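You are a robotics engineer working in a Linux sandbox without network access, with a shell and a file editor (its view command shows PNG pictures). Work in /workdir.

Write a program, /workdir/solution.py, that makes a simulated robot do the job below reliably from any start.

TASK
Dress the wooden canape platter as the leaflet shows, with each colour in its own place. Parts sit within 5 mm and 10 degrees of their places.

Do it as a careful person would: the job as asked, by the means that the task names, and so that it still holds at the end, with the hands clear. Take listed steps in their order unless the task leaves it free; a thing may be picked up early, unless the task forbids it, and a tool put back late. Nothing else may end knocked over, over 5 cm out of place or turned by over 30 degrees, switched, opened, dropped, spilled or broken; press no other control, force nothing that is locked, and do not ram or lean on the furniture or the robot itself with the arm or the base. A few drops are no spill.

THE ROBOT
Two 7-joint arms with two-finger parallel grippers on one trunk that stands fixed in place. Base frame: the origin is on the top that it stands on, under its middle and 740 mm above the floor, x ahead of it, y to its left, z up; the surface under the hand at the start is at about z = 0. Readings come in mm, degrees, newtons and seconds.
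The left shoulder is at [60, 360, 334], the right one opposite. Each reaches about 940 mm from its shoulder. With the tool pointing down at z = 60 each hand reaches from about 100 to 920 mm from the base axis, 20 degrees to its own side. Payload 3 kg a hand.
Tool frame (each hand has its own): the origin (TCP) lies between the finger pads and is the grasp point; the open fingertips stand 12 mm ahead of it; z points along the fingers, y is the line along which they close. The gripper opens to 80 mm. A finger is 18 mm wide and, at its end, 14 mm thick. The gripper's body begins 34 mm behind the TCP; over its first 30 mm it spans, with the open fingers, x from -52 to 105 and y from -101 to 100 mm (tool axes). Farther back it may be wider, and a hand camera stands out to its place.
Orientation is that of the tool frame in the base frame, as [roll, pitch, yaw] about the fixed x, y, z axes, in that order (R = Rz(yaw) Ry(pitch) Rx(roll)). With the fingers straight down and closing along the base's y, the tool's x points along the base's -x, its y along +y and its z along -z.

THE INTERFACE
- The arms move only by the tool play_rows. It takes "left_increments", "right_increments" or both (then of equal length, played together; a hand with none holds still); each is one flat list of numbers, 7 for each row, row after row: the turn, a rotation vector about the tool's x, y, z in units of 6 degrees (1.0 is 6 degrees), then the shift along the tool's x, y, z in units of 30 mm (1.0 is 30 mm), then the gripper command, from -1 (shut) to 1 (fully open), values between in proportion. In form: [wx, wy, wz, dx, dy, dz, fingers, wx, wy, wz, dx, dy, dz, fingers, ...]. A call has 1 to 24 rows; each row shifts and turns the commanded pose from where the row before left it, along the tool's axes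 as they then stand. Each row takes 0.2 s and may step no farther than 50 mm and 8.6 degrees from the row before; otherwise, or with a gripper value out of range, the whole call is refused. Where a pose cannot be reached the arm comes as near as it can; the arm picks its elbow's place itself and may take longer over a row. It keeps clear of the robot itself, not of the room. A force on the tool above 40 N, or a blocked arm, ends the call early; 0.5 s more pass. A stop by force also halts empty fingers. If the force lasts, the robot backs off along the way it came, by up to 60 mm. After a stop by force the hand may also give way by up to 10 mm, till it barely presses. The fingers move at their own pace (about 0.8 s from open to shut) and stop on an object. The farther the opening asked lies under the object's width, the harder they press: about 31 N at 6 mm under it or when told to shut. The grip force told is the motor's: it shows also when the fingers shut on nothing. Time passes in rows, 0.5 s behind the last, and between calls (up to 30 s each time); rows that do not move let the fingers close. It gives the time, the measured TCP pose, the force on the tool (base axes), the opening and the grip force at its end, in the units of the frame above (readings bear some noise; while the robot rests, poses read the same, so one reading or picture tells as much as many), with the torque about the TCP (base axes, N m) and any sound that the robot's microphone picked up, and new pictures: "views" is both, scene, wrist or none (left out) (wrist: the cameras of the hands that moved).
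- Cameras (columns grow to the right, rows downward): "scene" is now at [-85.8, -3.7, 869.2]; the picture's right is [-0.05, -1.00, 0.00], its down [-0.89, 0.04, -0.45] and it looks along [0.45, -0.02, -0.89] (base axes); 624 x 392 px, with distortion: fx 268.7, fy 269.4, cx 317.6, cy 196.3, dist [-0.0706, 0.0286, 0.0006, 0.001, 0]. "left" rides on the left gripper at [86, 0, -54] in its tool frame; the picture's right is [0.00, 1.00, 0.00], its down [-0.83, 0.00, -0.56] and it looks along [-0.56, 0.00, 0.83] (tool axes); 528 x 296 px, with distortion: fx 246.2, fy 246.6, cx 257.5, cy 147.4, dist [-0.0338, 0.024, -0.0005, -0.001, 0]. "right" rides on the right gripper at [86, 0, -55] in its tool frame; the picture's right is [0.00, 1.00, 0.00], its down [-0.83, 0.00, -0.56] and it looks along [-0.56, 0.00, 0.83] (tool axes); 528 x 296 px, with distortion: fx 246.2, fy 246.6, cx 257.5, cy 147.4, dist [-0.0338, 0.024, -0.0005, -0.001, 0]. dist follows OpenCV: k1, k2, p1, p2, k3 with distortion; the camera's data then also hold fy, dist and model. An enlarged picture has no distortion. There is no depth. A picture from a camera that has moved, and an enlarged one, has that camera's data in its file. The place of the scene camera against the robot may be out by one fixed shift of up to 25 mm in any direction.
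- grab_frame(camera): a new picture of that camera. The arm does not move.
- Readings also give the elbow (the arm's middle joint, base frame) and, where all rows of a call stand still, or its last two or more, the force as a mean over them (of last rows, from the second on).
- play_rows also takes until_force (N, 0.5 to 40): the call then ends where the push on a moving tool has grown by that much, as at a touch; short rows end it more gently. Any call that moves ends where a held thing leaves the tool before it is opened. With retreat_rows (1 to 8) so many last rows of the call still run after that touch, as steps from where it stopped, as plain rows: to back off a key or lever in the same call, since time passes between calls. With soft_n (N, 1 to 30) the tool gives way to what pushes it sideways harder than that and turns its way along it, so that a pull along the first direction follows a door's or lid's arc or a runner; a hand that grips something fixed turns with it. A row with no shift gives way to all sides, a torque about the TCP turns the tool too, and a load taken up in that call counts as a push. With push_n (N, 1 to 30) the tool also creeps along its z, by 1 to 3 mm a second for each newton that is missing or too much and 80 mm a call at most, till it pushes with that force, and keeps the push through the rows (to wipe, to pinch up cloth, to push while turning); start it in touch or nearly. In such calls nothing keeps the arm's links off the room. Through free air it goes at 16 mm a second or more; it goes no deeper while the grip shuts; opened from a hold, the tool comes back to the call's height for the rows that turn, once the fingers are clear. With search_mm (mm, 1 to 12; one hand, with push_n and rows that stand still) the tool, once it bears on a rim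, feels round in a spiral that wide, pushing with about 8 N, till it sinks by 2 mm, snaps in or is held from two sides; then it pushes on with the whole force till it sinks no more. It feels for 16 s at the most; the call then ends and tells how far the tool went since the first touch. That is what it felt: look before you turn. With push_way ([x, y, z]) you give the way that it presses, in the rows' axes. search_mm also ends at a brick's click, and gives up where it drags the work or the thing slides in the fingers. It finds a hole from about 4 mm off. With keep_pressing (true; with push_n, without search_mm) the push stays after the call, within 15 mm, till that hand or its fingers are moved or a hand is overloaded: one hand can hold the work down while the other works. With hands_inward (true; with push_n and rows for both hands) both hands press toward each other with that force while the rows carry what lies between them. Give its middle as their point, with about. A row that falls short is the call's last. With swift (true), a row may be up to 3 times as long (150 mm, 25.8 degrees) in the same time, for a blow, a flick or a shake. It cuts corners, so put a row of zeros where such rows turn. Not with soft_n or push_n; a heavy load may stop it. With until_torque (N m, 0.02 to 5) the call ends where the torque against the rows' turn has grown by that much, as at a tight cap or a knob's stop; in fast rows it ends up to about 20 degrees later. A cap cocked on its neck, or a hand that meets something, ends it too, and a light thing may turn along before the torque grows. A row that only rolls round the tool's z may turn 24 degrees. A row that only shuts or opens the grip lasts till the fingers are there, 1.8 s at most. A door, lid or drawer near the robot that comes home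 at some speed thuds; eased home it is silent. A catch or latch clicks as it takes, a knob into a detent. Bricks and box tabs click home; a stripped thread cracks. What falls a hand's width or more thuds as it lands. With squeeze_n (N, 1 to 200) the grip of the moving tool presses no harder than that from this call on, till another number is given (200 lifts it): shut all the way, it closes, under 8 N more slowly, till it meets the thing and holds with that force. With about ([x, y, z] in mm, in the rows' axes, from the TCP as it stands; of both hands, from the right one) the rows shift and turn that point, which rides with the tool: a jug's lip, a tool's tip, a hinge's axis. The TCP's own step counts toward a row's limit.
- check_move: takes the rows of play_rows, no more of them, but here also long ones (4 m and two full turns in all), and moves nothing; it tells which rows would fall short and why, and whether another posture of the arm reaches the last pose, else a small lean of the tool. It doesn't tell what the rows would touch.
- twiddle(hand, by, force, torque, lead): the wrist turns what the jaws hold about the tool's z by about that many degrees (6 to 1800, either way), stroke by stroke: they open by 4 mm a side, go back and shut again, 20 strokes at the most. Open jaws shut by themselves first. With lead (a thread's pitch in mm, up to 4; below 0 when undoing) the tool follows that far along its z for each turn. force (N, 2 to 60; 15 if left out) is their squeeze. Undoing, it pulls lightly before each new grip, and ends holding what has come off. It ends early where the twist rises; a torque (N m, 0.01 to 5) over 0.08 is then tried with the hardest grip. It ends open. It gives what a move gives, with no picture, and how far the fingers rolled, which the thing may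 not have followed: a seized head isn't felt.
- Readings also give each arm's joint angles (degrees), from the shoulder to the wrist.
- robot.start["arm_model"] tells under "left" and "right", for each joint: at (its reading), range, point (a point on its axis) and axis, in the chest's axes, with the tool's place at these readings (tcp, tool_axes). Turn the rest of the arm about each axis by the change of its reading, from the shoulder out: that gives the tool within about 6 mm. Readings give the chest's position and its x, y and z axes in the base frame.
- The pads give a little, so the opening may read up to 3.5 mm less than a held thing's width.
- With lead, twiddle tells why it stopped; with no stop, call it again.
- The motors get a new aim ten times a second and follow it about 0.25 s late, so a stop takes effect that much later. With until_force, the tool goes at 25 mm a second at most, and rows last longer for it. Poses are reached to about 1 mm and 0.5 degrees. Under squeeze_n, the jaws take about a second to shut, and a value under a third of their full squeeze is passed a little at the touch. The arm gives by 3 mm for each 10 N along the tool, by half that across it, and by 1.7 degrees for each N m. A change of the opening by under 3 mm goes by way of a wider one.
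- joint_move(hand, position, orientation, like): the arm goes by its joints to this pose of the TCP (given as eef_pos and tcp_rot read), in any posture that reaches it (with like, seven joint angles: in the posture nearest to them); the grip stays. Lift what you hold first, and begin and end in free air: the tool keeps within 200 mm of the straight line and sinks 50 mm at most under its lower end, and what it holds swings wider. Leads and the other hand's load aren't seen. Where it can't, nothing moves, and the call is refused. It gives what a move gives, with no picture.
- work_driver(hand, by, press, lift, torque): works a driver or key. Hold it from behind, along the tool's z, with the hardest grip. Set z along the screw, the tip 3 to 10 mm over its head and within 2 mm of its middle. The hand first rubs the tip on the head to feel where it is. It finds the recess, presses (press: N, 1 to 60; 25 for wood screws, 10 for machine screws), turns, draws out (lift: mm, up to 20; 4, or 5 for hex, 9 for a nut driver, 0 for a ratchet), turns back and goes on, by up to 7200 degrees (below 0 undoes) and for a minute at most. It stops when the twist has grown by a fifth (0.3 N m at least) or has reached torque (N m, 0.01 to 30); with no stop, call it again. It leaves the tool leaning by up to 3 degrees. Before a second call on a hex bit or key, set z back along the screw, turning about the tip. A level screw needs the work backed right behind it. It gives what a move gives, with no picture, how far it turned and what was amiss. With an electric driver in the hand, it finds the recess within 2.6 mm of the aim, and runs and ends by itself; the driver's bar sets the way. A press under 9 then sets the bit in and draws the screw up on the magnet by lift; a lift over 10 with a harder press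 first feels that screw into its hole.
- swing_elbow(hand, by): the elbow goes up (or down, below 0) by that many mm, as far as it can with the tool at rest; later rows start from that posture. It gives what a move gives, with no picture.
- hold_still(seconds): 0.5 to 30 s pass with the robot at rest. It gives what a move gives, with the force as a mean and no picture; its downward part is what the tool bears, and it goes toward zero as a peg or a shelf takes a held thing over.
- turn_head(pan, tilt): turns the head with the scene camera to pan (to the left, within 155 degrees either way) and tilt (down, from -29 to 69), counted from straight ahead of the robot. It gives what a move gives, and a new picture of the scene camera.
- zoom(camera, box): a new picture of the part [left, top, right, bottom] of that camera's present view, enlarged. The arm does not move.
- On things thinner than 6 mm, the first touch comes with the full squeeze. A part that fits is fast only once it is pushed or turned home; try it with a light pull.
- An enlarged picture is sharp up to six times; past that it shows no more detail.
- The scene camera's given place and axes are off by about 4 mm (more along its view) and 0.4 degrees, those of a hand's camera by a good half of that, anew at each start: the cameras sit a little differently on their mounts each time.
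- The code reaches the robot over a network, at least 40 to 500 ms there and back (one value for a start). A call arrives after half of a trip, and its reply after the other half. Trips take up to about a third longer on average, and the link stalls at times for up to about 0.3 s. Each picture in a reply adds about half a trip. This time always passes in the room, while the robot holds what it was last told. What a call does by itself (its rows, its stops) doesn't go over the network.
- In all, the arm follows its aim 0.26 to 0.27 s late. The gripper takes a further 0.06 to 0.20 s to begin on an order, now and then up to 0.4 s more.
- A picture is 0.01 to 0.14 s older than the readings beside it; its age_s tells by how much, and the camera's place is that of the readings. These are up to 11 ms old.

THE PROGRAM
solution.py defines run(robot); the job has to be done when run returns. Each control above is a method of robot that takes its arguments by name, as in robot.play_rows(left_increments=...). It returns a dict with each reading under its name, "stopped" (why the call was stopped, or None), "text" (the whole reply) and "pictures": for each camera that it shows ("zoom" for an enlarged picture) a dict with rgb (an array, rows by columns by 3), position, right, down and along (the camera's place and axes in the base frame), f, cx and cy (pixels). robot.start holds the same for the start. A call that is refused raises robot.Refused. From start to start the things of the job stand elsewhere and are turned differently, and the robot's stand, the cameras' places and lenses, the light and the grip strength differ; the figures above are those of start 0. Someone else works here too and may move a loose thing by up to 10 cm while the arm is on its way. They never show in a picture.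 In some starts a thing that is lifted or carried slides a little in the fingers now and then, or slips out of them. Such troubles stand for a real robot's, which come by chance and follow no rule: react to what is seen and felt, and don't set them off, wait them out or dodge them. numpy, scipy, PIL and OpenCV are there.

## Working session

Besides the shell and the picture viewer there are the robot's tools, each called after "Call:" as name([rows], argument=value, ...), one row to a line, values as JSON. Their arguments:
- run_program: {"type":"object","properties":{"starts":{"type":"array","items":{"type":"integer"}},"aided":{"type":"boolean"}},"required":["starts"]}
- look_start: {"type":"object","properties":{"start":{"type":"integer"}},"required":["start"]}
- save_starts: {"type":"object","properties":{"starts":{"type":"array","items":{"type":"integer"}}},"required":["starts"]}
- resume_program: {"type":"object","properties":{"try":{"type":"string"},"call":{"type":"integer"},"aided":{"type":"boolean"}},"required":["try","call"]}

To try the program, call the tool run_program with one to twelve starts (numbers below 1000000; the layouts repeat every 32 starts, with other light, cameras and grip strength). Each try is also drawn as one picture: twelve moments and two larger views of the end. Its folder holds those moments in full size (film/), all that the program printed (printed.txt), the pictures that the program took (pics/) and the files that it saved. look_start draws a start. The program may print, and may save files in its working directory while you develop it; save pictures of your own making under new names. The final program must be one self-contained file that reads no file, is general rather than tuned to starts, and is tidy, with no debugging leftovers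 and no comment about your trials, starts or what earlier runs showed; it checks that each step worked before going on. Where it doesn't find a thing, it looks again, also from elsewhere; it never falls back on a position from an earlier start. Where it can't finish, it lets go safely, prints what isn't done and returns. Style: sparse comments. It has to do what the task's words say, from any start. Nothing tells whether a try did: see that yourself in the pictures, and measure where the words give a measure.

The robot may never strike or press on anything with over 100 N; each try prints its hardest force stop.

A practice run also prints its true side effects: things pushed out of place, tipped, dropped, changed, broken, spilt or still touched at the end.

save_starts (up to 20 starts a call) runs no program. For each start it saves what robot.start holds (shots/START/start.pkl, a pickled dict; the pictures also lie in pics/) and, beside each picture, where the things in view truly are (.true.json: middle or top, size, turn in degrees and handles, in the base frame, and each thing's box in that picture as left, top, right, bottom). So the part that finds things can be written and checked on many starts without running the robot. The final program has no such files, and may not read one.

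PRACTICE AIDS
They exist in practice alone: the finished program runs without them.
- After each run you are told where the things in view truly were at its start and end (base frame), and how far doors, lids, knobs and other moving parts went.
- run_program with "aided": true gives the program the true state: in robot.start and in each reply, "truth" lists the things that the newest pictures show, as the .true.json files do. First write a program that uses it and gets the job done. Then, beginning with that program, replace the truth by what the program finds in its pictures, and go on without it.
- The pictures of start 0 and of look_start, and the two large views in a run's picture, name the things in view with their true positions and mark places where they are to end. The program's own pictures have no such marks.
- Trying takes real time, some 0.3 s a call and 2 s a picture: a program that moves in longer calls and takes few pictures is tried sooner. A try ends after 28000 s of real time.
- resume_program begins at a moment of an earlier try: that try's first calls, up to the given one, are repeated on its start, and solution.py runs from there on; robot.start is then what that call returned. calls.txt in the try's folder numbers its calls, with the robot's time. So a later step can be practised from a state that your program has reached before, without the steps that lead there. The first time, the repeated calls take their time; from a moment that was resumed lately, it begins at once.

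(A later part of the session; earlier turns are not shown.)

```bash
cd /workdir; cat src/a_head.py src/b_things.py src/c_arm.py src/d_view.py
```

```text
"""Dress the canape platter as its leaflet shows. Units: mm, degrees, newtons; base frame."""
from contextlib import suppress
from copy import copy
from dataclasses import dataclass, field, replace

import cv2
import numpy as np
from scipy import ndimage
from scipy.sparse.csgraph import dijkstra
from scipy.spatial.transform import Rotation

UP = np.array([0.0, 0.0, 1.0])
DOWN = np.diag([-1.0, 1.0, -1.0])
FAR = 1e4


def turn(axis, degrees):
    return Rotation.from_euler(axis, degrees, degrees=True).as_matrix()


def length(v):
    return np.sqrt((v * v).sum(-1))


def unit(v):
    return v / np.maximum(length(v), 1e-9)[..., None]


def heading(degrees):
    return np.array([np.cos(np.radians(degrees)), np.sin(np.radians(degrees)), 0.0])


def angle(a, b):
    return np.degrees(np.arccos(np.clip(a @ b, -1, 1)))


def swing(a, b):
    """The shortest turn that takes the direction a to b."""
    axis = np.cross(a, b if abs(a @ b) < 1 - 1e-10 else [0.6, 0.8, 0])
    return Rotation.from_rotvec(unit(axis) * angle(a, b), degrees=True).as_matrix()


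def ring(count):
    angles = np.arange(count) * 2 * np.pi / count
    return np.stack([np.cos(angles), np.sin(angles), 0 * angles], 1)


def lattice(*axes):
    return np.stack(np.meshgrid(*axes, indexing="ij"), -1).reshape(-1, len(axes)).astype(float)


def balls(xs, ys, zs, radius):
    centres = lattice(xs, ys, zs)
    return np.c_[centres, np.full(len(centres), radius)]


def carried(points, p, R):
    """Where points of the tool lie at each of its poses."""
    return np.einsum("nij,kj->nki", R, points) + p[:, None]


def ramp(value, low, high):
    return np.clip((value - low) / (high - low), 0, 1)


def outside(excess):
    """Signed distance to a box, from the excess over each of its pairs of faces."""
    return length(np.maximum(excess, 0)) + np.minimum(excess.max(-1), 0)


# ---------------------------------------------------------------- the things

SHAPE = {"tart": "tart", "beetroot": "cup", "cucumber": "cup", "mozzarella": "ball", "tomato": "ball",
         "salmon": "cone", "avocado": "cone"}

# Rows of (height, radius) from foot to top.
PROFILE = {
    "tart": np.array([(0, 19.1), (14.5, 24.6)]),
    "cup": np.array([(0, 14.4), (21, 14.4)]),
    "ball": np.array([(10.5 - 11.3 * np.cos(a), 11.3 * np.sin(a)) for a in np.linspace(0.42, 3.0, 8)]),
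    "cone": np.array([(0, 2.6), (67, 15.6), (80, 12), (90, 1)]),
}

# The platter's own frame: x along it, y toward its ridge.
COLUMNS = (-108, -36, 36, 108)
RECESS, HOLE, DECK, RIDGE = -30, 44, 20, 48

# The leaflet's steps in their order: the row, the height of the parts' feet and of the rim
# that they sit in, and what goes in each column.
STEPS = [(RECESS, 15, 20, ("tart", "tart", "tart", "tart")),
         (RECESS, 19, 30, ("beetroot", "cucumber", "beetroot", "cucumber")),
         (RECESS, 36, 40, ("mozzarella", "tomato", "mozzarella", "tomato")),
         (HOLE, 22, 49, ("salmon", "avocado", "avocado", "salmon"))]


def on_platter(platter, local):
    return np.asarray(local, float) @ turn("z", platter[2]).T + [platter[0], platter[1], 0]


@dataclass(eq=False)
class Part:
    kind: str
    foot: np.ndarray
    axis: np.ndarray = field(default_factory=UP.copy)
    hidden_under: float = -FAR
    score: float = 0.0
    seen_from: float = FAR

    @property
    def shape(self):
        return SHAPE[self.kind]

    @property
    def profile(self):
        return PROFILE[self.shape]

    @property
    def middle(self):
        return self.foot + self.axis * self.profile[-1, 0] / 2

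    @property
    def width(self):
        return 2 * self.profile[:, 1].max()

    @property
    def lying(self):
        return self.axis[2] < 0.8

    @property
    def bottom(self):
        heights, radii = self.profile.T
        return (self.foot[2] + heights * self.axis[2] - radii * length(self.axis[:2])).min()

    def moved(self, R, shift):
        return Part(self.kind, R @ self.foot + shift, R @ self.axis)

    def reversed(self):
        return replace(self, foot=2 * self.middle - self.foot, axis=-self.axis)

    def distance(self, points):
        heights, radii = self.profile.T
        along = (points - self.foot) @ self.axis
        across = length(points - self.foot - along[..., None] * self.axis)
        ends = np.maximum(heights[0] - along, along - heights[-1])
        return outside(np.stack([across - np.interp(along, heights, radii), ends], -1))

    def balls(self):
        """The part's bulk as rows of (x, y, z, radius)."""
        if self.shape == "tart":
            local = np.c_[17 * ring(8) + [0, 0, 8], np.full(8, 8)]
        elif self.shape == "cone":
            local = np.array([(0, 0, h, 2.6 + 0.19 * h) for h in (3, 11, 21, 34, 50, 70)])
        else:
            local = np.array([(0, 0, 11, self.width / 2)])
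        return np.c_[local[:, :3] @ swing(UP, self.axis).T + self.foot, local[:, 3]]


@dataclass(eq=False)
class Slot:
    kind: str
    local: tuple
    rim: float
    filled: bool = False


class Block:
    """The space between pairs of faces; the columns of axes are their normals."""

    def __init__(self, low, high, origin=(0, 0, 0), axes=np.eye(3)):
        self.low, self.high, self.origin, self.axes = np.array(low), np.array(high), np.array(origin), axes

    def distance(self, points):
        local = (points - self.origin) @ self.axes
        return outside(np.maximum(self.low - local, local - self.high))


class Column:
    def __init__(self, x, y, radius, top):
        self.at, self.radius, self.top = np.array([x, y]), radius, top

    def distance(self, points):
        return outside(np.stack([length(points[..., :2] - self.at) - self.radius, points[..., 2] - self.top], -1))


LEAFLET_HALF, LEAFLET_SLOPE = 211, np.array([np.sin(np.radians(25)), 0, np.cos(np.radians(25))])


def leaflet_block(leaflet):
    """A leaflet with its supports; leaflet is (x, y, yaw) of the middle of its foot."""
    faces = np.stack([np.cross([0, 1, 0], LEAFLET_SLOPE), [0, 1, 0], UP], 1)
    return Block([0, -LEAFLET_HALF, -FAR], [FAR, LEAFLET_HALF, 270], [*leaflet[:2], 0], turn("z", leaflet[2]) @ faces)


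def platter_blocks(platter):
    place = [*platter[:2], 0], turn("z", platter[2])
    return [Block([-150, -70, -FAR], [150, 70, DECK], *place), Block([-140, 26, -FAR], [140, 62, RIDGE], *place)]

# ---------------------------------------------------------------- the arm's shape and reach

# The gripper without its fingers, as balls (x, y, z, radius) in the tool frame.
PALM = np.vstack([
    balls([-10, 10], np.linspace(-91, 91, 13), [-45], 11),
    balls([0], np.linspace(-80, 80, 7), [-62, -95], 27),
    balls([-20, 20], [-40, 0, 40], [-60], 13),
    balls([-43], [-10, 10], [-53, -75], 11),
    balls([91], [-5, 5], [-58], 14), balls([83], [0], [-65], 17), balls([55], [0], [-78], 12),
    balls([0], [-75, 75], [-128], 27),
    balls([0], [0], [-130, -165], 46),
])


def fingers(opening):
    one = np.vstack([balls([-5.5, 0, 5.5], [3.5, 11], [8.5, 2, -4], 3.6),
                     balls([-5.5, 5.5], [16], [-13], 5), balls([-6, 6], [21.5], [-21, -29], 5.5),
                     balls([-6, 6], [12], [-29], 5.5)])
    one[:, 1] += opening / 2
    return np.vstack([one, one * [1, -1, 1, 1]])


class Arm:
    """Kinematics of one arm for many postures at once; joint angles in degrees."""

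    def __init__(self, start, name):
        model, chest = start["arm_model"][name], np.array(start["chest position"])
        self.name, self.at = name, np.array(model["at"])
        self.low, self.high = np.array(model["range"]).T
        self.points, self.axes = np.array(model["point"]) + chest, unit(np.array(model["axis"]))
        self.tcp, self.tool = np.array(model["tcp"]) + chest, np.array(model["tool_axes"]).T
        self.cross = np.array([np.cross(np.eye(3), a) for a in self.axes])
        shoulder, _, upper, elbow, wrist, _, flange = self.points
        a, self.side = self.axes, np.sign(shoulder[1])
        fore, plate = a[4] * np.sign((wrist - elbow) @ a[4]), -self.side * a[5]
        links = [(1, shoulder + s * a[1], 62) for s in (-68, 0, 68)]
        links += [(2, shoulder + s * (upper - shoulder), 64) for s in (0.3, 0.55, 0.8)]
        links += [(3, elbow + s * a[3], 60) for s in (-55, 0, 55)]
        links += [(4, wrist - s * fore, 60) for s in (350, 300, 240, 180)]
        links += [(4, wrist - s * fore + t * plate, 50) for s, t in ((120, 65), (60, 80), (0, 80))]
        links += [(5, wrist, 56), (5, flange - 100 * self.tool[:, 2], 50), (5, flange - 145 * self.tool[:, 2], 48)]
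        self.link = np.array([k for k, _, _ in links])
        self.centres = np.array([c for _, c, _ in links])
        self.radii = np.array([r for _, _, r in links], float)

    def chain(self, q):
        """Rotation and shift of every link, from where it lay at the model's reading."""
        angle = np.radians(np.atleast_2d(q) - self.at)[:, :, None, None]
        own = np.eye(3) + np.sin(angle) * self.cross + (1 - np.cos(angle)) * (self.cross @ self.cross)
        R, t = np.empty_like(own), np.empty(own.shape[:3])
        last_R, last_t = np.eye(3), np.zeros(3)
        for k, point in enumerate(self.points):
            R[:, k] = last_R @ own[:, k]
            t[:, k] = last_t + last_R @ point - R[:, k] @ point
            last_R, last_t = R[:, k], t[:, k]
        return R, t

    def pose(self, q):
        R, t = self.chain(q)
        return R[:, 6] @ self.tcp + t[:, 6], R[:, 6] @ self.tool

    def body(self, q):
        R, t = self.chain(q)
        return np.einsum("nkij,kj->nki", R[:, self.link], self.centres) + t[:, self.link]

    def own_room(self, body, hand, radii):
        """How far the hand's balls and the wrist stay from the links above them."""
        def gap(centres, sizes, count):
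            apart = length(centres[:, :, None] - body[:, None, :count]) - sizes[:, None] - self.radii[:count]
            return apart.min((1, 2))
        return np.minimum(gap(hand, radii, 13), gap(body[:, 13:], self.radii[13:], 6))

    def solve(self, p, R, q, rounds=30, ease=0.0):
        """Postures near q for the tool poses (p, R), and which of them reach theirs."""
        q = np.array(q, float)
        for i in range(rounds + 1):
            links, shifts = self.chain(q)
            tcp = links[:, 6] @ self.tcp + shifts[:, 6]
            miss = Rotation.from_matrix(R @ (links[:, 6] @ self.tool).transpose(0, 2, 1)).as_rotvec()
            error = np.c_[(p - tcp) / 300, miss]
            if i == rounds:
                return q, np.abs(error).max(1) < 0.003
            axes = np.einsum("nkij,kj->nki", links, self.axes)
            points = np.einsum("nkij,kj->nki", links, self.points) + shifts
            J = np.concatenate([np.cross(axes, tcp[:, None] - points) / 300, axes], 2).transpose(0, 2, 1)
            push = np.exp((self.low - q) / 15) - np.exp((q - self.high) / 15)
            push = push * (ease if i < rounds - 5 else 0.0)
            wanted = (error - np.einsum("nij,nj->ni", J, push))[:, :, None]
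            step = push + np.einsum("nij,ni->nj", J, np.linalg.solve(J @ J.transpose(0, 2, 1) + 1e-3 * np.eye(6), wanted)[:, :, 0])
            step *= np.minimum(1, 0.5 / np.maximum(np.abs(step).max(1, keepdims=True), 1e-9))
            q = np.clip(q + np.degrees(step), self.low, self.high)


# ---------------------------------------------------------------- pictures

def tints(rgb):
    """Red less green, green less blue, and brightness; shade changes the first two little."""
    r, g, b = np.moveaxis(rgb.astype(np.float32), -1, 0)
    return np.stack([r - g, g - b, (r + g + b) / 3], -1)


def table_tint(rgb, guess=None):
    colours = cv2.blur(tints(rgb), (3, 3)).reshape(-1, 3)
    a, b, light = colours.T
    usable = (light > 65) & (light < 190)
    if guess is None:
        warm = usable & (a > 5) & (b > 0.8 * a) & (a + b > np.percentile((a + b)[usable], 55))
        guess = np.median(colours[warm], 0)
    near = usable & (np.hypot(a - guess[0], b - guess[1]) < 8)
    return np.median(colours[near], 0) if near.mean() > 0.05 else guess


# Colours as they differ from the table's: hue, its tolerance, and the least and greatest strength.
COLOUR = {"tart": (60, 28, 16, FAR), "avocado": (124, 16, 28, FAR), "cucumber": (160, 22, 20, FAR),
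          "salmon": (-4, 17, 27, 66), "tomato": (-10, 16, 62, FAR), "beetroot": (-56, 34, 38, FAR),
          "mozzarella": (218, 24, 10, 28), "table": (0, FAR, 0, 10)}


def likeness(kind, colour):
    """How well each colour fits a kind of thing, from 0 to 1."""
    hue, tolerance, least, most = COLOUR[kind]
    a, b, light = np.moveaxis(colour, -1, 0)
    strength, off = np.hypot(a, b), np.abs((np.degrees(np.arctan2(b, a)) - hue + 180) % 360 - 180)
    like = ramp(off, tolerance + 4, tolerance - 4) * ramp(strength, 1.12 * most, 0.88 * most)
    like *= ramp(strength, 0.8 * least - 1, 1.2 * least)
    return like * ramp(light, 35, 55) if kind in ("table", "mozzarella", "salmon") else like


def read(image, pixels):
    """Values between pixel centres; zero outside the picture."""
    flat = pixels.reshape(-1, 2).astype(np.float32)
    rows = np.resize(flat, (len(flat) // 1024 + 1, 1024, 2))
    values = cv2.remap(image, rows, None, cv2.INTER_LINEAR).reshape(-1, *image.shape[2:])
    return values[:len(flat)].reshape(pixels.shape[:-1] + image.shape[2:])


class View:
    """A hand camera's picture. tool and mount are (position, axes): of the tool, and of the camera on it."""

    def __init__(self, picture, tool, opening, mount, tint):
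        self.focal = np.array([picture["f"], picture.get("fy", picture["f"])])
        self.middle = np.array([picture["cx"], picture["cy"]])
        self.lens = picture.get("dist", np.zeros(5))
        self.tool, self.opening = tool, opening
        self.position, self.axes = tool[0] + tool[1] @ mount[0], tool[1] @ mount[1]
        self.tint = table_tint(picture["rgb"], tint)
        self.raw = cv2.GaussianBlur(tints(picture["rgb"]), (0, 0), 0.6)
        self.colour, light = self.raw.copy(), self.raw[..., 2:]
        self.colour[..., :2] -= self.tint[:2] * (1 - np.exp(-light / 25))
        self.colour[..., :2] *= 120 / (np.minimum(light, 110) + 30)
        self.open = np.ones(self.colour.shape[:2], np.float32)
        for finger in np.split(fingers(opening), 2):
            pad = finger[:, 2] > -6
            for piece in (finger[pad], finger[~pad | (np.abs(finger[:, 1]) > opening / 2 + 8)]):
                self.hide(np.c_[piece[:, :3] @ tool[1].T + tool[0], piece[:, 3]])
        self.unmasked = self.open.copy()

    def project(self, points):
        local = (points - self.position) @ self.axes
        depth = np.maximum(local[..., 2], 1e-3)
        x, y = np.clip(local[..., 0] / depth, -20, 20), np.clip(local[..., 1] / depth, -20, 20)
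        k1, k2, p1, p2, k3 = self.lens
        r = np.minimum(x * x + y * y, 1.7)
        grow = 1 + r * (k1 + r * (k2 + r * k3))
        bent = [x * grow + 2 * p1 * x * y + p2 * (r + 2 * x * x), y * grow + p1 * (r + 2 * y * y) + 2 * p2 * x * y]
        return np.stack(bent, -1) * self.focal + self.middle

    def hide(self, solid):
        """Mark what lies behind the hull of these balls as out of sight."""
        solid = solid[(solid[:, :3] - self.position) @ self.axes[:, 2] > 1.2 * solid[:, 3] + 20]
        if len(solid):
            ray = unit(solid[:, :3] - self.position)
            across = unit(np.cross(ray, self.axes[:, 0]))
            rims = ring(10)[:, :2] @ np.stack([across, np.cross(ray, across)], 1) * (solid[:, 3, None, None] + 1.5)
            pixels = self.project(solid[:, None, :3] + rims).reshape(-1, 2)
            cv2.fillConvexPoly(self.open, cv2.convexHull(pixels.round().astype(np.int32)), 0)

    def without(self, parts):
        view = copy(self)
        view.open = self.open.copy()
        for part in parts:
            view.hide(part.balls() + [0, 0, 0, 1])
        return view

    def at(self, image, points):
        return read(image, self.project(points))

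    def sees(self, points):
        return self.at(self.open, points) > 0.99

    def like(self, kind):
        light = self.colour[..., 2] / np.float32(self.tint[2])
        if kind == "dark":
            return ramp(light, 0.72, 0.55) * (1 - 0.5 * self.like("table"))
        if kind == "paper":
            return ramp(light, 0.9, 1.1) * (1 - self.like("table"))
        return likeness(kind, self.colour)


def find_edges(view, points, tangents, inward, span, kind):
    """Search across a model's outline for the picture's edge: its pixel, normal and strength.

    inward holds points on the side of the edge that has the colour of kind, or is the darker one.
    """
    pixels = view.project(points)
    normals = unit(view.project(points + 0.5 * tangents) - pixels)[:, ::-1] * [1, -1]
    normals *= np.sign(((pixels - view.project(inward)) * normals).sum(1))[:, None]
    steps = np.arange(-span - 3, span + 3.01, 0.5)
    lines = pixels[:, None] + steps[:, None] * normals[:, None]
    colour = read(view.colour, lines)
    slope = ndimage.gaussian_filter1d(read(view.raw, lines), 1.2, axis=1, order=1) * 2
    if kind == "dark":
        strength = 60 * slope[..., 2] / (colour[..., 2] + 20)
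    else:
        like, pale = likeness(kind, colour), kind == "mozzarella"
        if SHAPE[kind] == "cone":
            like = np.maximum(like, likeness("tart", colour))
        inner, outer = np.maximum(np.roll(like, 3, 1), np.roll(like, 5, 1)), np.roll(like, -4, 1)
        if kind == "tart":  # the glare of a tray fades pastry to the table's colour
            wood = likeness("table", colour)
            inner = np.maximum(inner, 0.6 * np.roll(wood, 4, 1) * (1 - np.roll(wood, -4, 1)))
        strength = length(slope * [1, 1, 1 if pale else 0.2]) * inner * (1 - (0.3 if pale else 0.9) * outer)
    strength *= read(view.open, lines) > 0.99
    peak = (strength * (1 - 0.4 * (steps / (span + 2)) ** 2))[:, 6:-6].argmax(1) + 6
    before, best, after = (strength[np.arange(len(peak)), peak + k] for k in (-1, 0, 1))
    shift = np.clip(0.5 * (before - after) / np.minimum(before + after - 2 * best, -1e-6), -1, 1)
    return pixels + (steps[peak] + 0.5 * shift)[:, None] * normals, normals, best


def fit_outline(views, outline, start, slack, spans):
    """Fit a model to edges. Gives its numbers and, for each view, the share of its outline that was met.

    outline(numbers, view) lists pieces (points, tangents, inward points, kind), with zero tangents
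    where the outline is not to be seen. slack is how far each number is expected to stray from start;
    spans are the widths of the search, in pixels.
    """
    start, slack = np.array(start, float), np.array(slack, float)
    x, each = np.zeros(len(start)), np.eye(len(start))

    def pieces(x):
        return [(k, *piece) for k, view in enumerate(views) for piece in outline(start + x * slack, view)]

    def misses(model):
        return ((np.concatenate([views[k].project(points) for k, points, *_ in model]) - pixels) * normals).sum(1)

    for span in spans:
        model = pieces(x)
        found = [(*find_edges(views[k], points, tangents, inward, span, kind), tangents.any(1),
                  views[k].sees(points), np.full(len(points), k)) for k, points, tangents, inward, kind in model]
        pixels, normals, strength, facing, seen, owner = (np.concatenate(column) for column in zip(*found))
        good = facing & seen & (strength > 2.5)
        miss = misses(model)
        slopes = np.stack([misses(pieces(x + 0.01 * way)) - miss for way in each], 1) / 0.01
        for soft in np.geomspace(span, 0.3 + 0.12 * span, 6):
            weighted = slopes.T * good / (1 + (miss / soft) ** 2)
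            step = -np.linalg.solve(weighted @ slopes + each, weighted @ miss + x)
            x, miss = x + step, miss + slopes @ step
    met, in_sight, whole = (np.bincount(owner, mask) for mask in (good & (np.abs(miss) < 0.65 * span), facing & seen, facing))
    return start + x * slack, met / np.maximum(in_sight, 0.3 * whole + 1)
```

```bash
cd /workdir; cat src/e_find.py src/f_parts.py src/g_world.py
```

```text
# ---------------------------------------------------------------- finding the room and the platter

def pad_outline(shift, view):
    """The seams between the black pads and the white fingers, as seen by a camera that is out by shift."""
    seams = [np.linspace((8.75, s * (view.opening / 2 + 9.4), -3.5), (8.75, s * (view.opening / 2 + 9.4), 7.5), 10)
             for s in (-1, 1)]
    seams += [np.linspace((-6, s * (view.opening / 2 + 7.7), -6), (6, s * (view.opening / 2 + 7.7), -6), 10)
              for s in (-1, 1)]
    points, tangents = np.vstack(seams), np.repeat([(0, 0, 1), (1, 0, 0)], 20, 0)
    p, R = view.tool
    return [((points - shift) @ R.T + p, tangents @ R.T, (points * [1, 0.98, 1] - shift) @ R.T + p, "dark")]


def camera_axes(picture):
    return np.stack([picture[k] for k in ("right", "down", "along")], 1)


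def camera_mount(picture, tool, opening):
    """The camera's place on the tool: as stated, then corrected by where it sees the fingers."""
    position, axes = (picture["position"] - tool[0]) @ tool[1], tool[1].T @ camera_axes(picture)
    view = View(picture, tool, opening, (position, axes), None)
    view.open[:] = 1
    fits = [fit_outline([view], pad_outline, guess, [5, 5, 5], [10, 6, 3, 2]) for guess in lattice(*[[-5, 0, 5]] * 3)]
    shift, (share,) = max(fits, key=lambda fit: fit[1][0] - length(fit[0]) / 150)
    return position + shift * (share > 0.7), axes


class Grid:
    """Cells of the table top."""

    def __init__(self, low, high, step):
        self.low, self.step = np.array(low[:2], float), step
        xs, ys = (np.arange(low[k], high[k], step) for k in (0, 1))
        self.points = lattice(xs, ys, [0]).reshape(len(xs), len(ys), 3)

    def look_up(self, values, points):
        return read(values, ((points[..., :2] - self.low) / self.step)[..., ::-1])

    def mean(self, values, offsets):
        """For each cell, the mean of the values at these offsets from it."""
        cells = (offsets[:, :2] / self.step).round().astype(int)
        reach = np.abs(cells).max()
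        kernel = np.zeros((2 * reach + 1,) * 2, np.float32)
        np.add.at(kernel, tuple(cells.T + reach), 1 / len(cells))
        return cv2.filter2D(values.astype(np.float32), -1, kernel, borderType=cv2.BORDER_CONSTANT)


def find_walls(views):
    """x of the wall behind the table and y of the wall to its right."""
    grid = Grid((100, -1500), (1100, 1000), 4)
    wood = np.max([v.at(v.like("table") * v.open, grid.points) for v in views], 0) > 0.5
    labels = ndimage.label(ndimage.binary_opening(wood, iterations=2))[0]
    wood = (np.bincount(labels.ravel())[labels] > 1500) & (labels > 0)
    return grid.points[wood.sum(1) > 20][-1, 0, 0], grid.points[:, wood.sum(0) > 30][0, 0, 1]


def leaflet_outline(leaflet, view):
    across = np.linspace(-195, 195, 16)[:, None] * [0, 1, 0]
    rising = np.linspace(10, 130, 8)[:, None] * LEAFLET_SLOPE
    points = np.vstack([across, rising + [0, LEAFLET_HALF, 0], rising - [0, LEAFLET_HALF, 0]])
    outward = np.repeat([(-1, 0, 0), (0, 1, 0), (0, -1, 0)], [16, 8, 8], 0)
    tangents = np.repeat([(0, 1, 0), LEAFLET_SLOPE], 16, 0)
    R, origin = turn("z", leaflet[2]), [leaflet[0], leaflet[1], 0]
    points, outward = points @ R.T + origin, outward @ R.T
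    faces_away = ((view.position - points) * outward).sum(1) < 0
    faces_away[:16] = True
    return [(points, tangents @ R.T * faces_away[:, None], points + outward, "dark")]


def find_leaflets(views, back, right):
    """The two leaflets that stand before the back wall, from right to left."""
    places = lattice(back - np.arange(160, 270, 6), right + np.arange(300, 1700, 6), [0])
    layers = [(v, v.like("table") * v.open, v.like("paper") * v.open) for v in views]
    yaws, scores = np.arange(-9, 10, 3), []
    for yaw in yaws:
        (points, _, out, _), = leaflet_outline((0, 0, yaw), views[0])
        inner, outer = (places[:, None] + points + k * (out - points) for k in (-5, 7))
        scores.append(np.max([v.at(paper, inner) * v.at(wood, outer) for v, wood, paper in layers], 0).mean(1))
    scores, leaflets = np.array(scores), []
    for _ in range(2):
        j, k = np.unravel_index(scores.argmax(), scores.shape)
        leaflets.append(fit_outline(views, leaflet_outline, [*places[k, :2], yaws[j]], [10, 10, 3], [4, 2, 2])[0])
        scores[:, np.abs(places[:, 1] - places[k, 1]) < 2.2 * LEAFLET_HALF] = 0
    return sorted(leaflets, key=lambda leaflet: leaflet[1])


def platter_outline(platter, view):
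    """The ridge's holes and those upper edges that stand out against the table."""
    R = turn("z", platter[2])
    eye = (view.position - [platter[0], platter[1], 0]) @ R
    points = [[x, HOLE, RIDGE] + 8.3 * ring(10) for x in COLUMNS]
    outward, shown = [ring(10)] * 4, [np.ones(10)] * 4
    ridge_hides_back = (eye[1] - 62) * (RIDGE - DECK) < -8 * (eye[2] - RIDGE)
    edges = [((-135, -70, DECK), (135, -70, DECK), 16, (0, -1, 0), True),
             ((-135, 70, DECK), (135, 70, DECK), 12, (0, 1, 0), not ridge_hides_back),
             ((-125, 62, RIDGE), (125, 62, RIDGE), 12, (0, 1, 0), ridge_hides_back)]
    edges += [((150 * s, -55, DECK), (150 * s, 10, DECK), 8, (s, 0, 0), True) for s in (-1, 1)]
    for first, last, count, normal, free in edges:
        points.append(np.linspace(first, last, count))
        outward.append(np.tile(normal, (count, 1)))
        shown.append(np.full(count, free and (eye - first) @ normal < 10))
    points, outward = on_platter(platter, np.vstack(points)), np.vstack(outward) @ R.T
    return [(points, np.cross(UP, outward) * np.concatenate(shown)[:, None], points - outward, "dark")]


def contrast(views, outline, yaw, places):
    """For each place, how well an outline that is dark inside shows there."""
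    total = 0
    for view in views:
        (points, tangents, inward, _), = outline((*places.mean(0)[:2], yaw), view)
        points, inward = points[tangents.any(1)] - places.mean(0), (inward - points)[tangents.any(1)]
        light = np.where(view.open > 0, view.colour[..., 2] + 10, np.float32(-FAR))
        inner, outer = (view.at(light, places[:, None] + points + k * inward) for k in (5, -5))
        total = total + (ramp(outer / np.maximum(inner, 1), 1.05, 1.5) * (inner > 5)).sum(1)
    return total


def platter_shows(view, platter):
    """Whether the picture has the platter's edges where they are expected."""
    (points, tangents, inward, _), = platter_outline(platter, view)
    inner, outer = (points + k * (inward - points) for k in (4, -4))
    seen = tangents.any(1) & view.sees(inner) & view.sees(outer)
    light = view.raw[..., 2] + 10
    return seen.sum() > 5 and ramp(view.at(light, outer[seen]) / view.at(light, inner[seen]), 1.05, 1.35).mean() > 0.55


def find_platter(views, low, high):
    """The platter's (x, y, yaw) within these bounds, and how well it fits."""
    grid = Grid(np.subtract(low, 180), np.add(high, 180), 4)
    dark, seen = np.sum([[v.at(layer, grid.points + 25 * UP) for layer in (v.like("dark") * v.open, v.open)] for v in views], 0)
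    cells = lattice(np.arange(-168, 169, 4), np.arange(-88, 89, 4), [0])
    depth = Block([-150, -70, -FAR], [150, 70, FAR]).distance(cells)
    allowed = ((grid.points[..., :2] >= low) & (grid.points[..., :2] <= high)).all(-1)
    blobs = []
    for yaw in range(0, 180, 4):
        inside, around = (grid.mean(dark / np.maximum(seen, 1), cells[mask] @ turn("z", yaw).T)
                          for mask in (depth < -2, depth > 6))
        score = (inside - 0.5 * around) * allowed
        blobs.append((score.max(), *grid.points.reshape(-1, 3)[score.argmax(), :2], yaw))
    _, x, y, rough = max(blobs)
    places = lattice(np.arange(-60, 61, 4), np.arange(-28, 29, 4), [0]) @ turn("z", rough).T + [x, y, 0]
    yaws = rough + lattice([-180, 0], np.arange(-10, 11, 2)).sum(1)
    scores = np.array([contrast(views, platter_outline, yaw, places) for yaw in yaws])
    j, k = np.unravel_index(scores.argmax(), scores.shape)
    platter, shares = fit_outline(views, platter_outline, [*places[k, :2], yaws[j]], [10, 10, 3], [5, 3, 2])
    return platter, shares.max()


# ---------------------------------------------------------------- finding the parts

SHARP = 620  # parts are told apart up to this far from a camera


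def part_outline(part, view):
    heights, radii = part.profile.T
    frame = swing(UP, part.axis)
    eye = (view.position - part.foot) @ frame
    slopes = np.diff(radii) / np.diff(heights)
    # A face shows where the cosine of its bearing from the eye exceeds its limit; first and last are the ends.
    limits = np.r_[FAR * np.sign(eye[2] - heights[0]),
                   (radii[:-1] + slopes * (eye[2] - heights[:-1])) / max(length(eye[:2]), 1e-3),
                   FAR * np.sign(heights[-1] - eye[2])]
    toward, points, tangents = unit(eye * [1, 1, 0]), [], []
    for j, (height, radius) in enumerate(part.profile):
        out = ring(int(6 + radius))
        points.append(out * radius + height * UP)
        tangents.append(np.cross(UP, out) * ((out @ toward > limits[j]) != (out @ toward > limits[j + 1]))[:, None])
    for j, (slope, limit) in enumerate(zip(slopes, limits[1:])):
        count = int(1 + (heights[j + 1] - heights[j]) / 5)
        rise = (heights[j + 1] - heights[j]) * (np.arange(count)[:, None] + 0.5) / count
        cosine = np.clip(limit, -1, 1)
        for side in (-1, 1):
            out = toward * cosine + side * np.sqrt(1 - cosine ** 2) * np.cross(UP, toward)
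            points.append(out * (radii[j] + slope * rise) + (heights[j] + rise) * UP)
            tangents.append(np.tile((UP + slope * out) * (abs(limit) < 1), (count, 1)))
    points = np.vstack(points) @ frame.T + part.foot
    return [(points, np.vstack(tangents) @ frame.T * (points[:, 2:] > part.hidden_under), part.middle, part.kind)]


def fit_part(views, guess, slack, spans, axes=None):
    """The part's place from its outline; slack is for shifts along the axes and swings about their y and across it."""
    if axes is None:
        axes = turn("z", np.degrees(np.arctan2(guess.axis[1], guess.axis[0])))
    side = unit(axes[:, 1] - (axes[:, 1] @ guess.axis) * guess.axis)
    swings = np.stack([np.cross(guess.axis, side), side])

    def part(x):
        axis = unit(guess.axis + np.radians(x[3:]) @ swings)
        return replace(guess, foot=guess.middle + axes @ x[:3] - axis * guess.profile[-1, 0] / 2, axis=axis)

    x, shares = fit_outline(views, lambda x, view: part_outline(part(x), view), np.zeros(5), slack, spans)
    score = shares.min() ** (3 if guess.shape == "ball" else 1)
    return replace(part(x), score=score, seen_from=length(views[-1].position - guess.middle))


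def roughness(view):
    """A function that tells, for points over the table, how much of an edge the picture has there."""
    edges = np.hypot(*np.gradient(cv2.GaussianBlur(np.log(view.raw[..., 2] + 20), (0, 0), 1)))
    rough = 6 * ramp(cv2.dilate(edges, np.ones((3, 3))), 0.02, 0.1) * view.open
    return lambda points: view.at(rough, points * [1, 1, 0] + 8 * UP)


def disc(inner, outer):
    cells = lattice(np.arange(-outer, outer + 1), np.arange(-outer, outer + 1), [0])
    return cells[(length(cells) >= inner) & (length(cells) <= outer)]


def peaks(grid, score, least, apart):
    top = (score > least) & (score == ndimage.maximum_filter(score, int(2 * apart / grid.step) + 1))
    return grid.points[top][np.argsort(-score[top])][:6]


def cone_guesses(view, kind, filling):
    """Cones, lying or standing, that could have their filling on the ray through this point."""
    def on_ray(z):
        return filling + (view.position - filling) * (z - filling[2]) / (view.position[2] - filling[2])

    wafer, axes = view.like("tart"), np.cos(np.radians(10)) * ring(72) + np.sin(np.radians(10)) * UP
    stem = on_ray(18) - axes[:, None] * np.arange(18, 70, 4)[:, None]
    cover = view.at(cv2.blur(wafer, (3, 3)), stem).mean(1)
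    best = ndimage.gaussian_filter1d(cover, 1.5, mode="wrap").argmax()
    lying = [Part(kind, on_ray(18) - 80 * axes[best], axes[best])] if cover[best] > 0.4 else []
    return lying + [Part(kind, on_ray(top - 10) - 80 * UP) for top in (94, 112)]


def lying_guesses(cup):
    """How a cup may lie on its side where it seems to stand."""
    centre = cup.foot + cup.width / 2 * UP
    return [Part(cup.kind, centre - axis * cup.profile[-1, 0] / 2, axis) for axis in ring(12)[:6]]


def open_above(view, cup):
    """Whether an enlarged picture of a standing cup shows the inner edge of its rim."""
    top = fit_part([view], cup, [3, 3, 0.3, 0.1, 0.1], [20, 8, 5]).middle + cup.profile[-1, 0] / 2 * UP
    light = view.at(np.log(view.raw[..., 2] + 10), top + np.arange(10.5, 13.1, 0.25)[:, None, None] * ring(48))
    return np.median(np.abs(light[2:] - light[:-2]).max(0)) > 0.045


def find_parts(view, grid, floor, tumbled, kinds=SHAPE):
    """The parts that a picture shows on the grid.

    floor tells the height of what they stand on; cups of the kinds in tumbled may lie on their side.
    """
    found, pixels = [], view.project(grid.points + 14 * UP)
    unknown = 1 - read(view.open, pixels)
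    for kind in kinds:
        shape = SHAPE[kind]
        radius = {"tart": 24, "cup": 14, "ball": 11, "cone": 11}[shape]
        like = read(view.like(kind) * view.open, pixels)
        blob = grid.mean(like, disc(0, int(0.85 * radius)))
        around = grid.mean(like + (kind == "mozzarella") * unknown, disc(radius + 5, radius + 11))
        for point in peaks(grid, blob - around, 0.55 if kind == "mozzarella" else 0.25, radius):
            point = point + 14 * UP
            if shape == "cone":
                guesses = cone_guesses(view, kind, point)
            else:
                ground = floor(point)
                point = point + (view.position - point) * (ground - 2) / (view.position[2] - 14)
                guesses = [Part(kind, np.r_[point[:2], ground])]
            span = max(3.0, 1500 / length(point - view.position))
            others = lying_guesses(guesses[0]) if shape == "cup" and kind in tumbled else []
            fits = [fit_part([view], guess, [8, 8, 2] + ([4, 8] if guess.lying else [0.5, 0.5]), [span, 2, 2])
                    for guess in guesses + others]
            found.append(max(fits, key=lambda part: part.score - 0.1 * (part.lying and shape != "cone")))
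    kept = []
    for part in sorted(found, key=lambda part: -part.score):
        if part.score > 0.45 and all(other.distance(part.middle) > 5 for other in kept):
            kept.append(part)
    return kept


# ---------------------------------------------------------------- what stands in the way

TRAY_FLOOR, TRAY, CLUTTER = 4, 12, 42  # the heights of a tray's floor and rim, and of whatever else stands about
STAND = [Block([-105, y - 105, -FAR], [45, y + 105, 140]) for y in (-360, 360)]
STAND += [Column(60, y, radius, top) for y in (-360, 360) for radius, top in ((99, 150), (75, 334))]
STAND += [Column(-25, 0, 78, 40), Block([-95, -32, -FAR], [62, 32, 120]), Block([-120, -45, -FAR], [0, 45, FAR])]
STAND_HULLS = [balls([-100, 60], [y - 95, y + 95], [0, 60], 0) for y in (-360, 360)]
STAND_HULLS += [np.r_[balls([60], [y], [0], 76), balls([60], [y], [160, 260, 334], 66)] for y in (-360, 360)]
STAND_HULLS += [balls([-60], [0], np.arange(0, 900, 60), 36), balls([-60, 35], [0], [100], 30)]


class World:
    def __init__(self, back, right, leaflets, platter):
        self.back, self.right, self.leaflets, self.platter = back, right, leaflets, platter
        self.loose, self.blocked, self.tumbled = [], [], set()
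        self.steps = [[Slot(kind, (x, y, z), rim) for x, kind in zip(COLUMNS, kinds)] for y, z, rim, kinds in STEPS]
        self.slots = sum(self.steps, [])
        self.grid = Grid((back - 900, right), (back, right + 1300), 4)
        self.wood = self.from_tray = self.from_clutter = np.zeros(self.grid.points.shape[:2], np.float32)
        self.doubt = np.full(self.wood.shape, FAR)

    def place(self, slot):
        return Part(slot.kind, on_platter(self.platter, slot.local), hidden_under=slot.rim)

    def stacks(self):
        """For each place on the platter, its uppermost filled slot and the slot that comes next; None where there is none."""
        for place in dict.fromkeys(slot.local[:2] for slot in self.slots):
            stack = [None] + [slot for slot in self.slots if slot.local[:2] == place] + [None]
            count = sum(slot.filled for slot in stack[1:-1])
            yield stack[count], stack[count + 1]

    @property
    def placed(self):
        return [self.place(slot) for slot in self.slots if slot.filled]

    def lacking(self):
        """The kinds of which fewer parts are known than are still needed."""
        needed = [slot.kind for slot in self.slots if not slot.filled]
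        return {kind for kind in needed if needed.count(kind) > sum(part.kind == kind for part in self.loose)}

    def screens(self):
        return STAND + [leaflet_block(leaflet) for leaflet in self.leaflets]

    def hulls(self):
        """The tall things that block the view, each as a few balls."""
        corners = [np.array([0, side * LEAFLET_HALF, 0]) + edge * step for side in (-1, 1)
                   for edge in (296 * LEAFLET_SLOPE, np.array([193, 0, 0])) for step in np.linspace(0, 1, 5)]
        return STAND_HULLS + [np.c_[on_platter(leaflet, corners), np.zeros(len(corners))] for leaflet in self.leaflets]

    def ground(self, point):
        """The height of the platter, tray or table at a point."""
        if platter_blocks(self.platter)[0].distance(point * [1, 1, 0]) < -5:
            return DECK
        return TRAY_FLOOR if self.grid.look_up(self.from_tray, point) < 0 else 0

    def floor(self, point):
        """The height at which a part's foot would stand there."""
        for top, upcoming in self.stacks():
            if top and upcoming and length((self.place(top).foot - point)[:2]) < 18:
                return upcoming.local[2]
        return min(self.ground(point) + 0.5, DECK - 2)

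    def take_stock(self, view):
        """Bring the loose parts up to date with what this picture shows."""
        grid = Grid(np.maximum(view.position[:2] - 520, self.grid.low),
                    np.minimum(view.position[:2] + 520, self.grid.points[-1, -1, :2]), 2.5)
        whole, view = view, view.without(self.placed)
        found = [part for part in find_parts(view, grid, self.floor, self.tumbled)
                 if part.seen_from < SHARP and all(screen.distance(part.middle) > 0 for screen in self.screens())]
        for old in [part for part in self.loose if part.shape == "cup" and part.lying]:  # its outline hides which end is open
            found = [new.reversed() if new.kind == old.kind and new.lying and new.axis @ old.axis < 0 else new for new in found]
        for old in list(self.loose):
            near = length(old.middle - view.position) < max(1.2 * old.seen_from, 380)
            twins = [new for new in found if new.kind == old.kind and old.distance(new.middle) < 10]
            if near and view.sees(old.balls()[:, None, :3] + (6 if twins else 20) * ring(6)).all():
                self.loose.remove(old)
            else:
                found = [new for new in found if new not in twins]
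        self.loose += found
        if self.placed and (lost := self.lacking() - {"tart"}):
            for part in find_parts(whole, grid, self.floor, self.tumbled, lost):
                known = [other for other in self.loose + self.placed if other.kind == part.kind]
                if part.score > 0.6 and part.seen_from < 400 and all(other.distance(part.middle) > 12 for other in known):
                    self.loose.append(part)
        self.note_table(view)

    def note_table(self, view):
        """Map the bare table; each cell keeps what the steepest and nearest recent picture showed."""
        view, cells = view.without(self.loose + self.placed), self.grid.points
        doubt = 0.02 * length(cells - view.position) + 30 * length((cells - view.position)[..., :2]) / view.position[2]
        better = view.sees(cells) & (doubt < self.doubt)
        self.wood = np.where(better, view.at(view.like("table"), cells), self.wood)
        under = np.zeros_like(better)
        for part in self.loose:
            near = length(cells - part.middle) < 90
            under[near] |= part.distance(cells[near] + part.middle[2] * UP) < 6
        self.doubt = np.where(under, FAR, np.where(better, doubt, self.doubt + 0.3))
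        covered = (self.wood < 0.5) & ~under & (platter_blocks(self.platter)[0].distance(cells) > 8)
        known, trays = self.doubt < FAR, np.zeros_like(covered)
        for yaw in range(0, 90, 5):
            square = lattice(*[np.arange(-64, 65, 2)] * 2, [0]) @ turn("z", yaw)
            bare, taken = (self.grid.mean(known & mask, square) for mask in (~covered, covered))
            trays |= self.grid.mean((bare < 0.012) & (taken > 0.35) & (self.grid.mean(known | under, square) > 0.7), square) > 1e-4
        clutter = ndimage.binary_opening(covered & ~trays, np.ones((3, 3)))
        self.from_tray, self.from_clutter = (
            (ndimage.distance_transform_edt(~mask) * self.grid.step - 2).astype(np.float32) for mask in (trays, clutter))

    def from_low(self, points, plan, height):
        return np.hypot(self.grid.look_up(plan, points), np.maximum(points[..., 2] - height, 0))

    def room(self, centres, radii, among=None, floor=True):
        """How far each ball is from the nearest thing; those marked among may go down into trays and clutter."""
        x, y, z = np.moveaxis(centres, -1, 0)
        nearest = np.minimum(np.minimum(z if floor else FAR, self.back - x), y - self.right)
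        other_job = Block([self.back - 600, self.leaflets[1][1] - 140, -FAR], [FAR, FAR, 150])
        for thing in self.screens() + [other_job]:
            nearest = np.minimum(nearest, thing.distance(centres))
        down = z - radii < 150
        if down.any():
            points = centres[down]
            gaps = np.minimum(self.from_low(points, self.from_tray, TRAY), self.from_low(points, self.from_clutter, CLUTTER))
            if among is not None:
                gaps[np.broadcast_to(among, down.shape)[down]] = FAR
            for thing in platter_blocks(self.platter):
                gaps = np.minimum(gaps, thing.distance(points))
            sizes = np.broadcast_to(radii, down.shape)[down]
            for part in self.loose + self.placed:
                near = length(points - part.middle) - sizes < 80
                if near.any():
                    gaps[near] = np.minimum(gaps[near], part.distance(points[near]))
            nearest[down] = np.minimum(nearest[down], gaps)
        return nearest - radii
```

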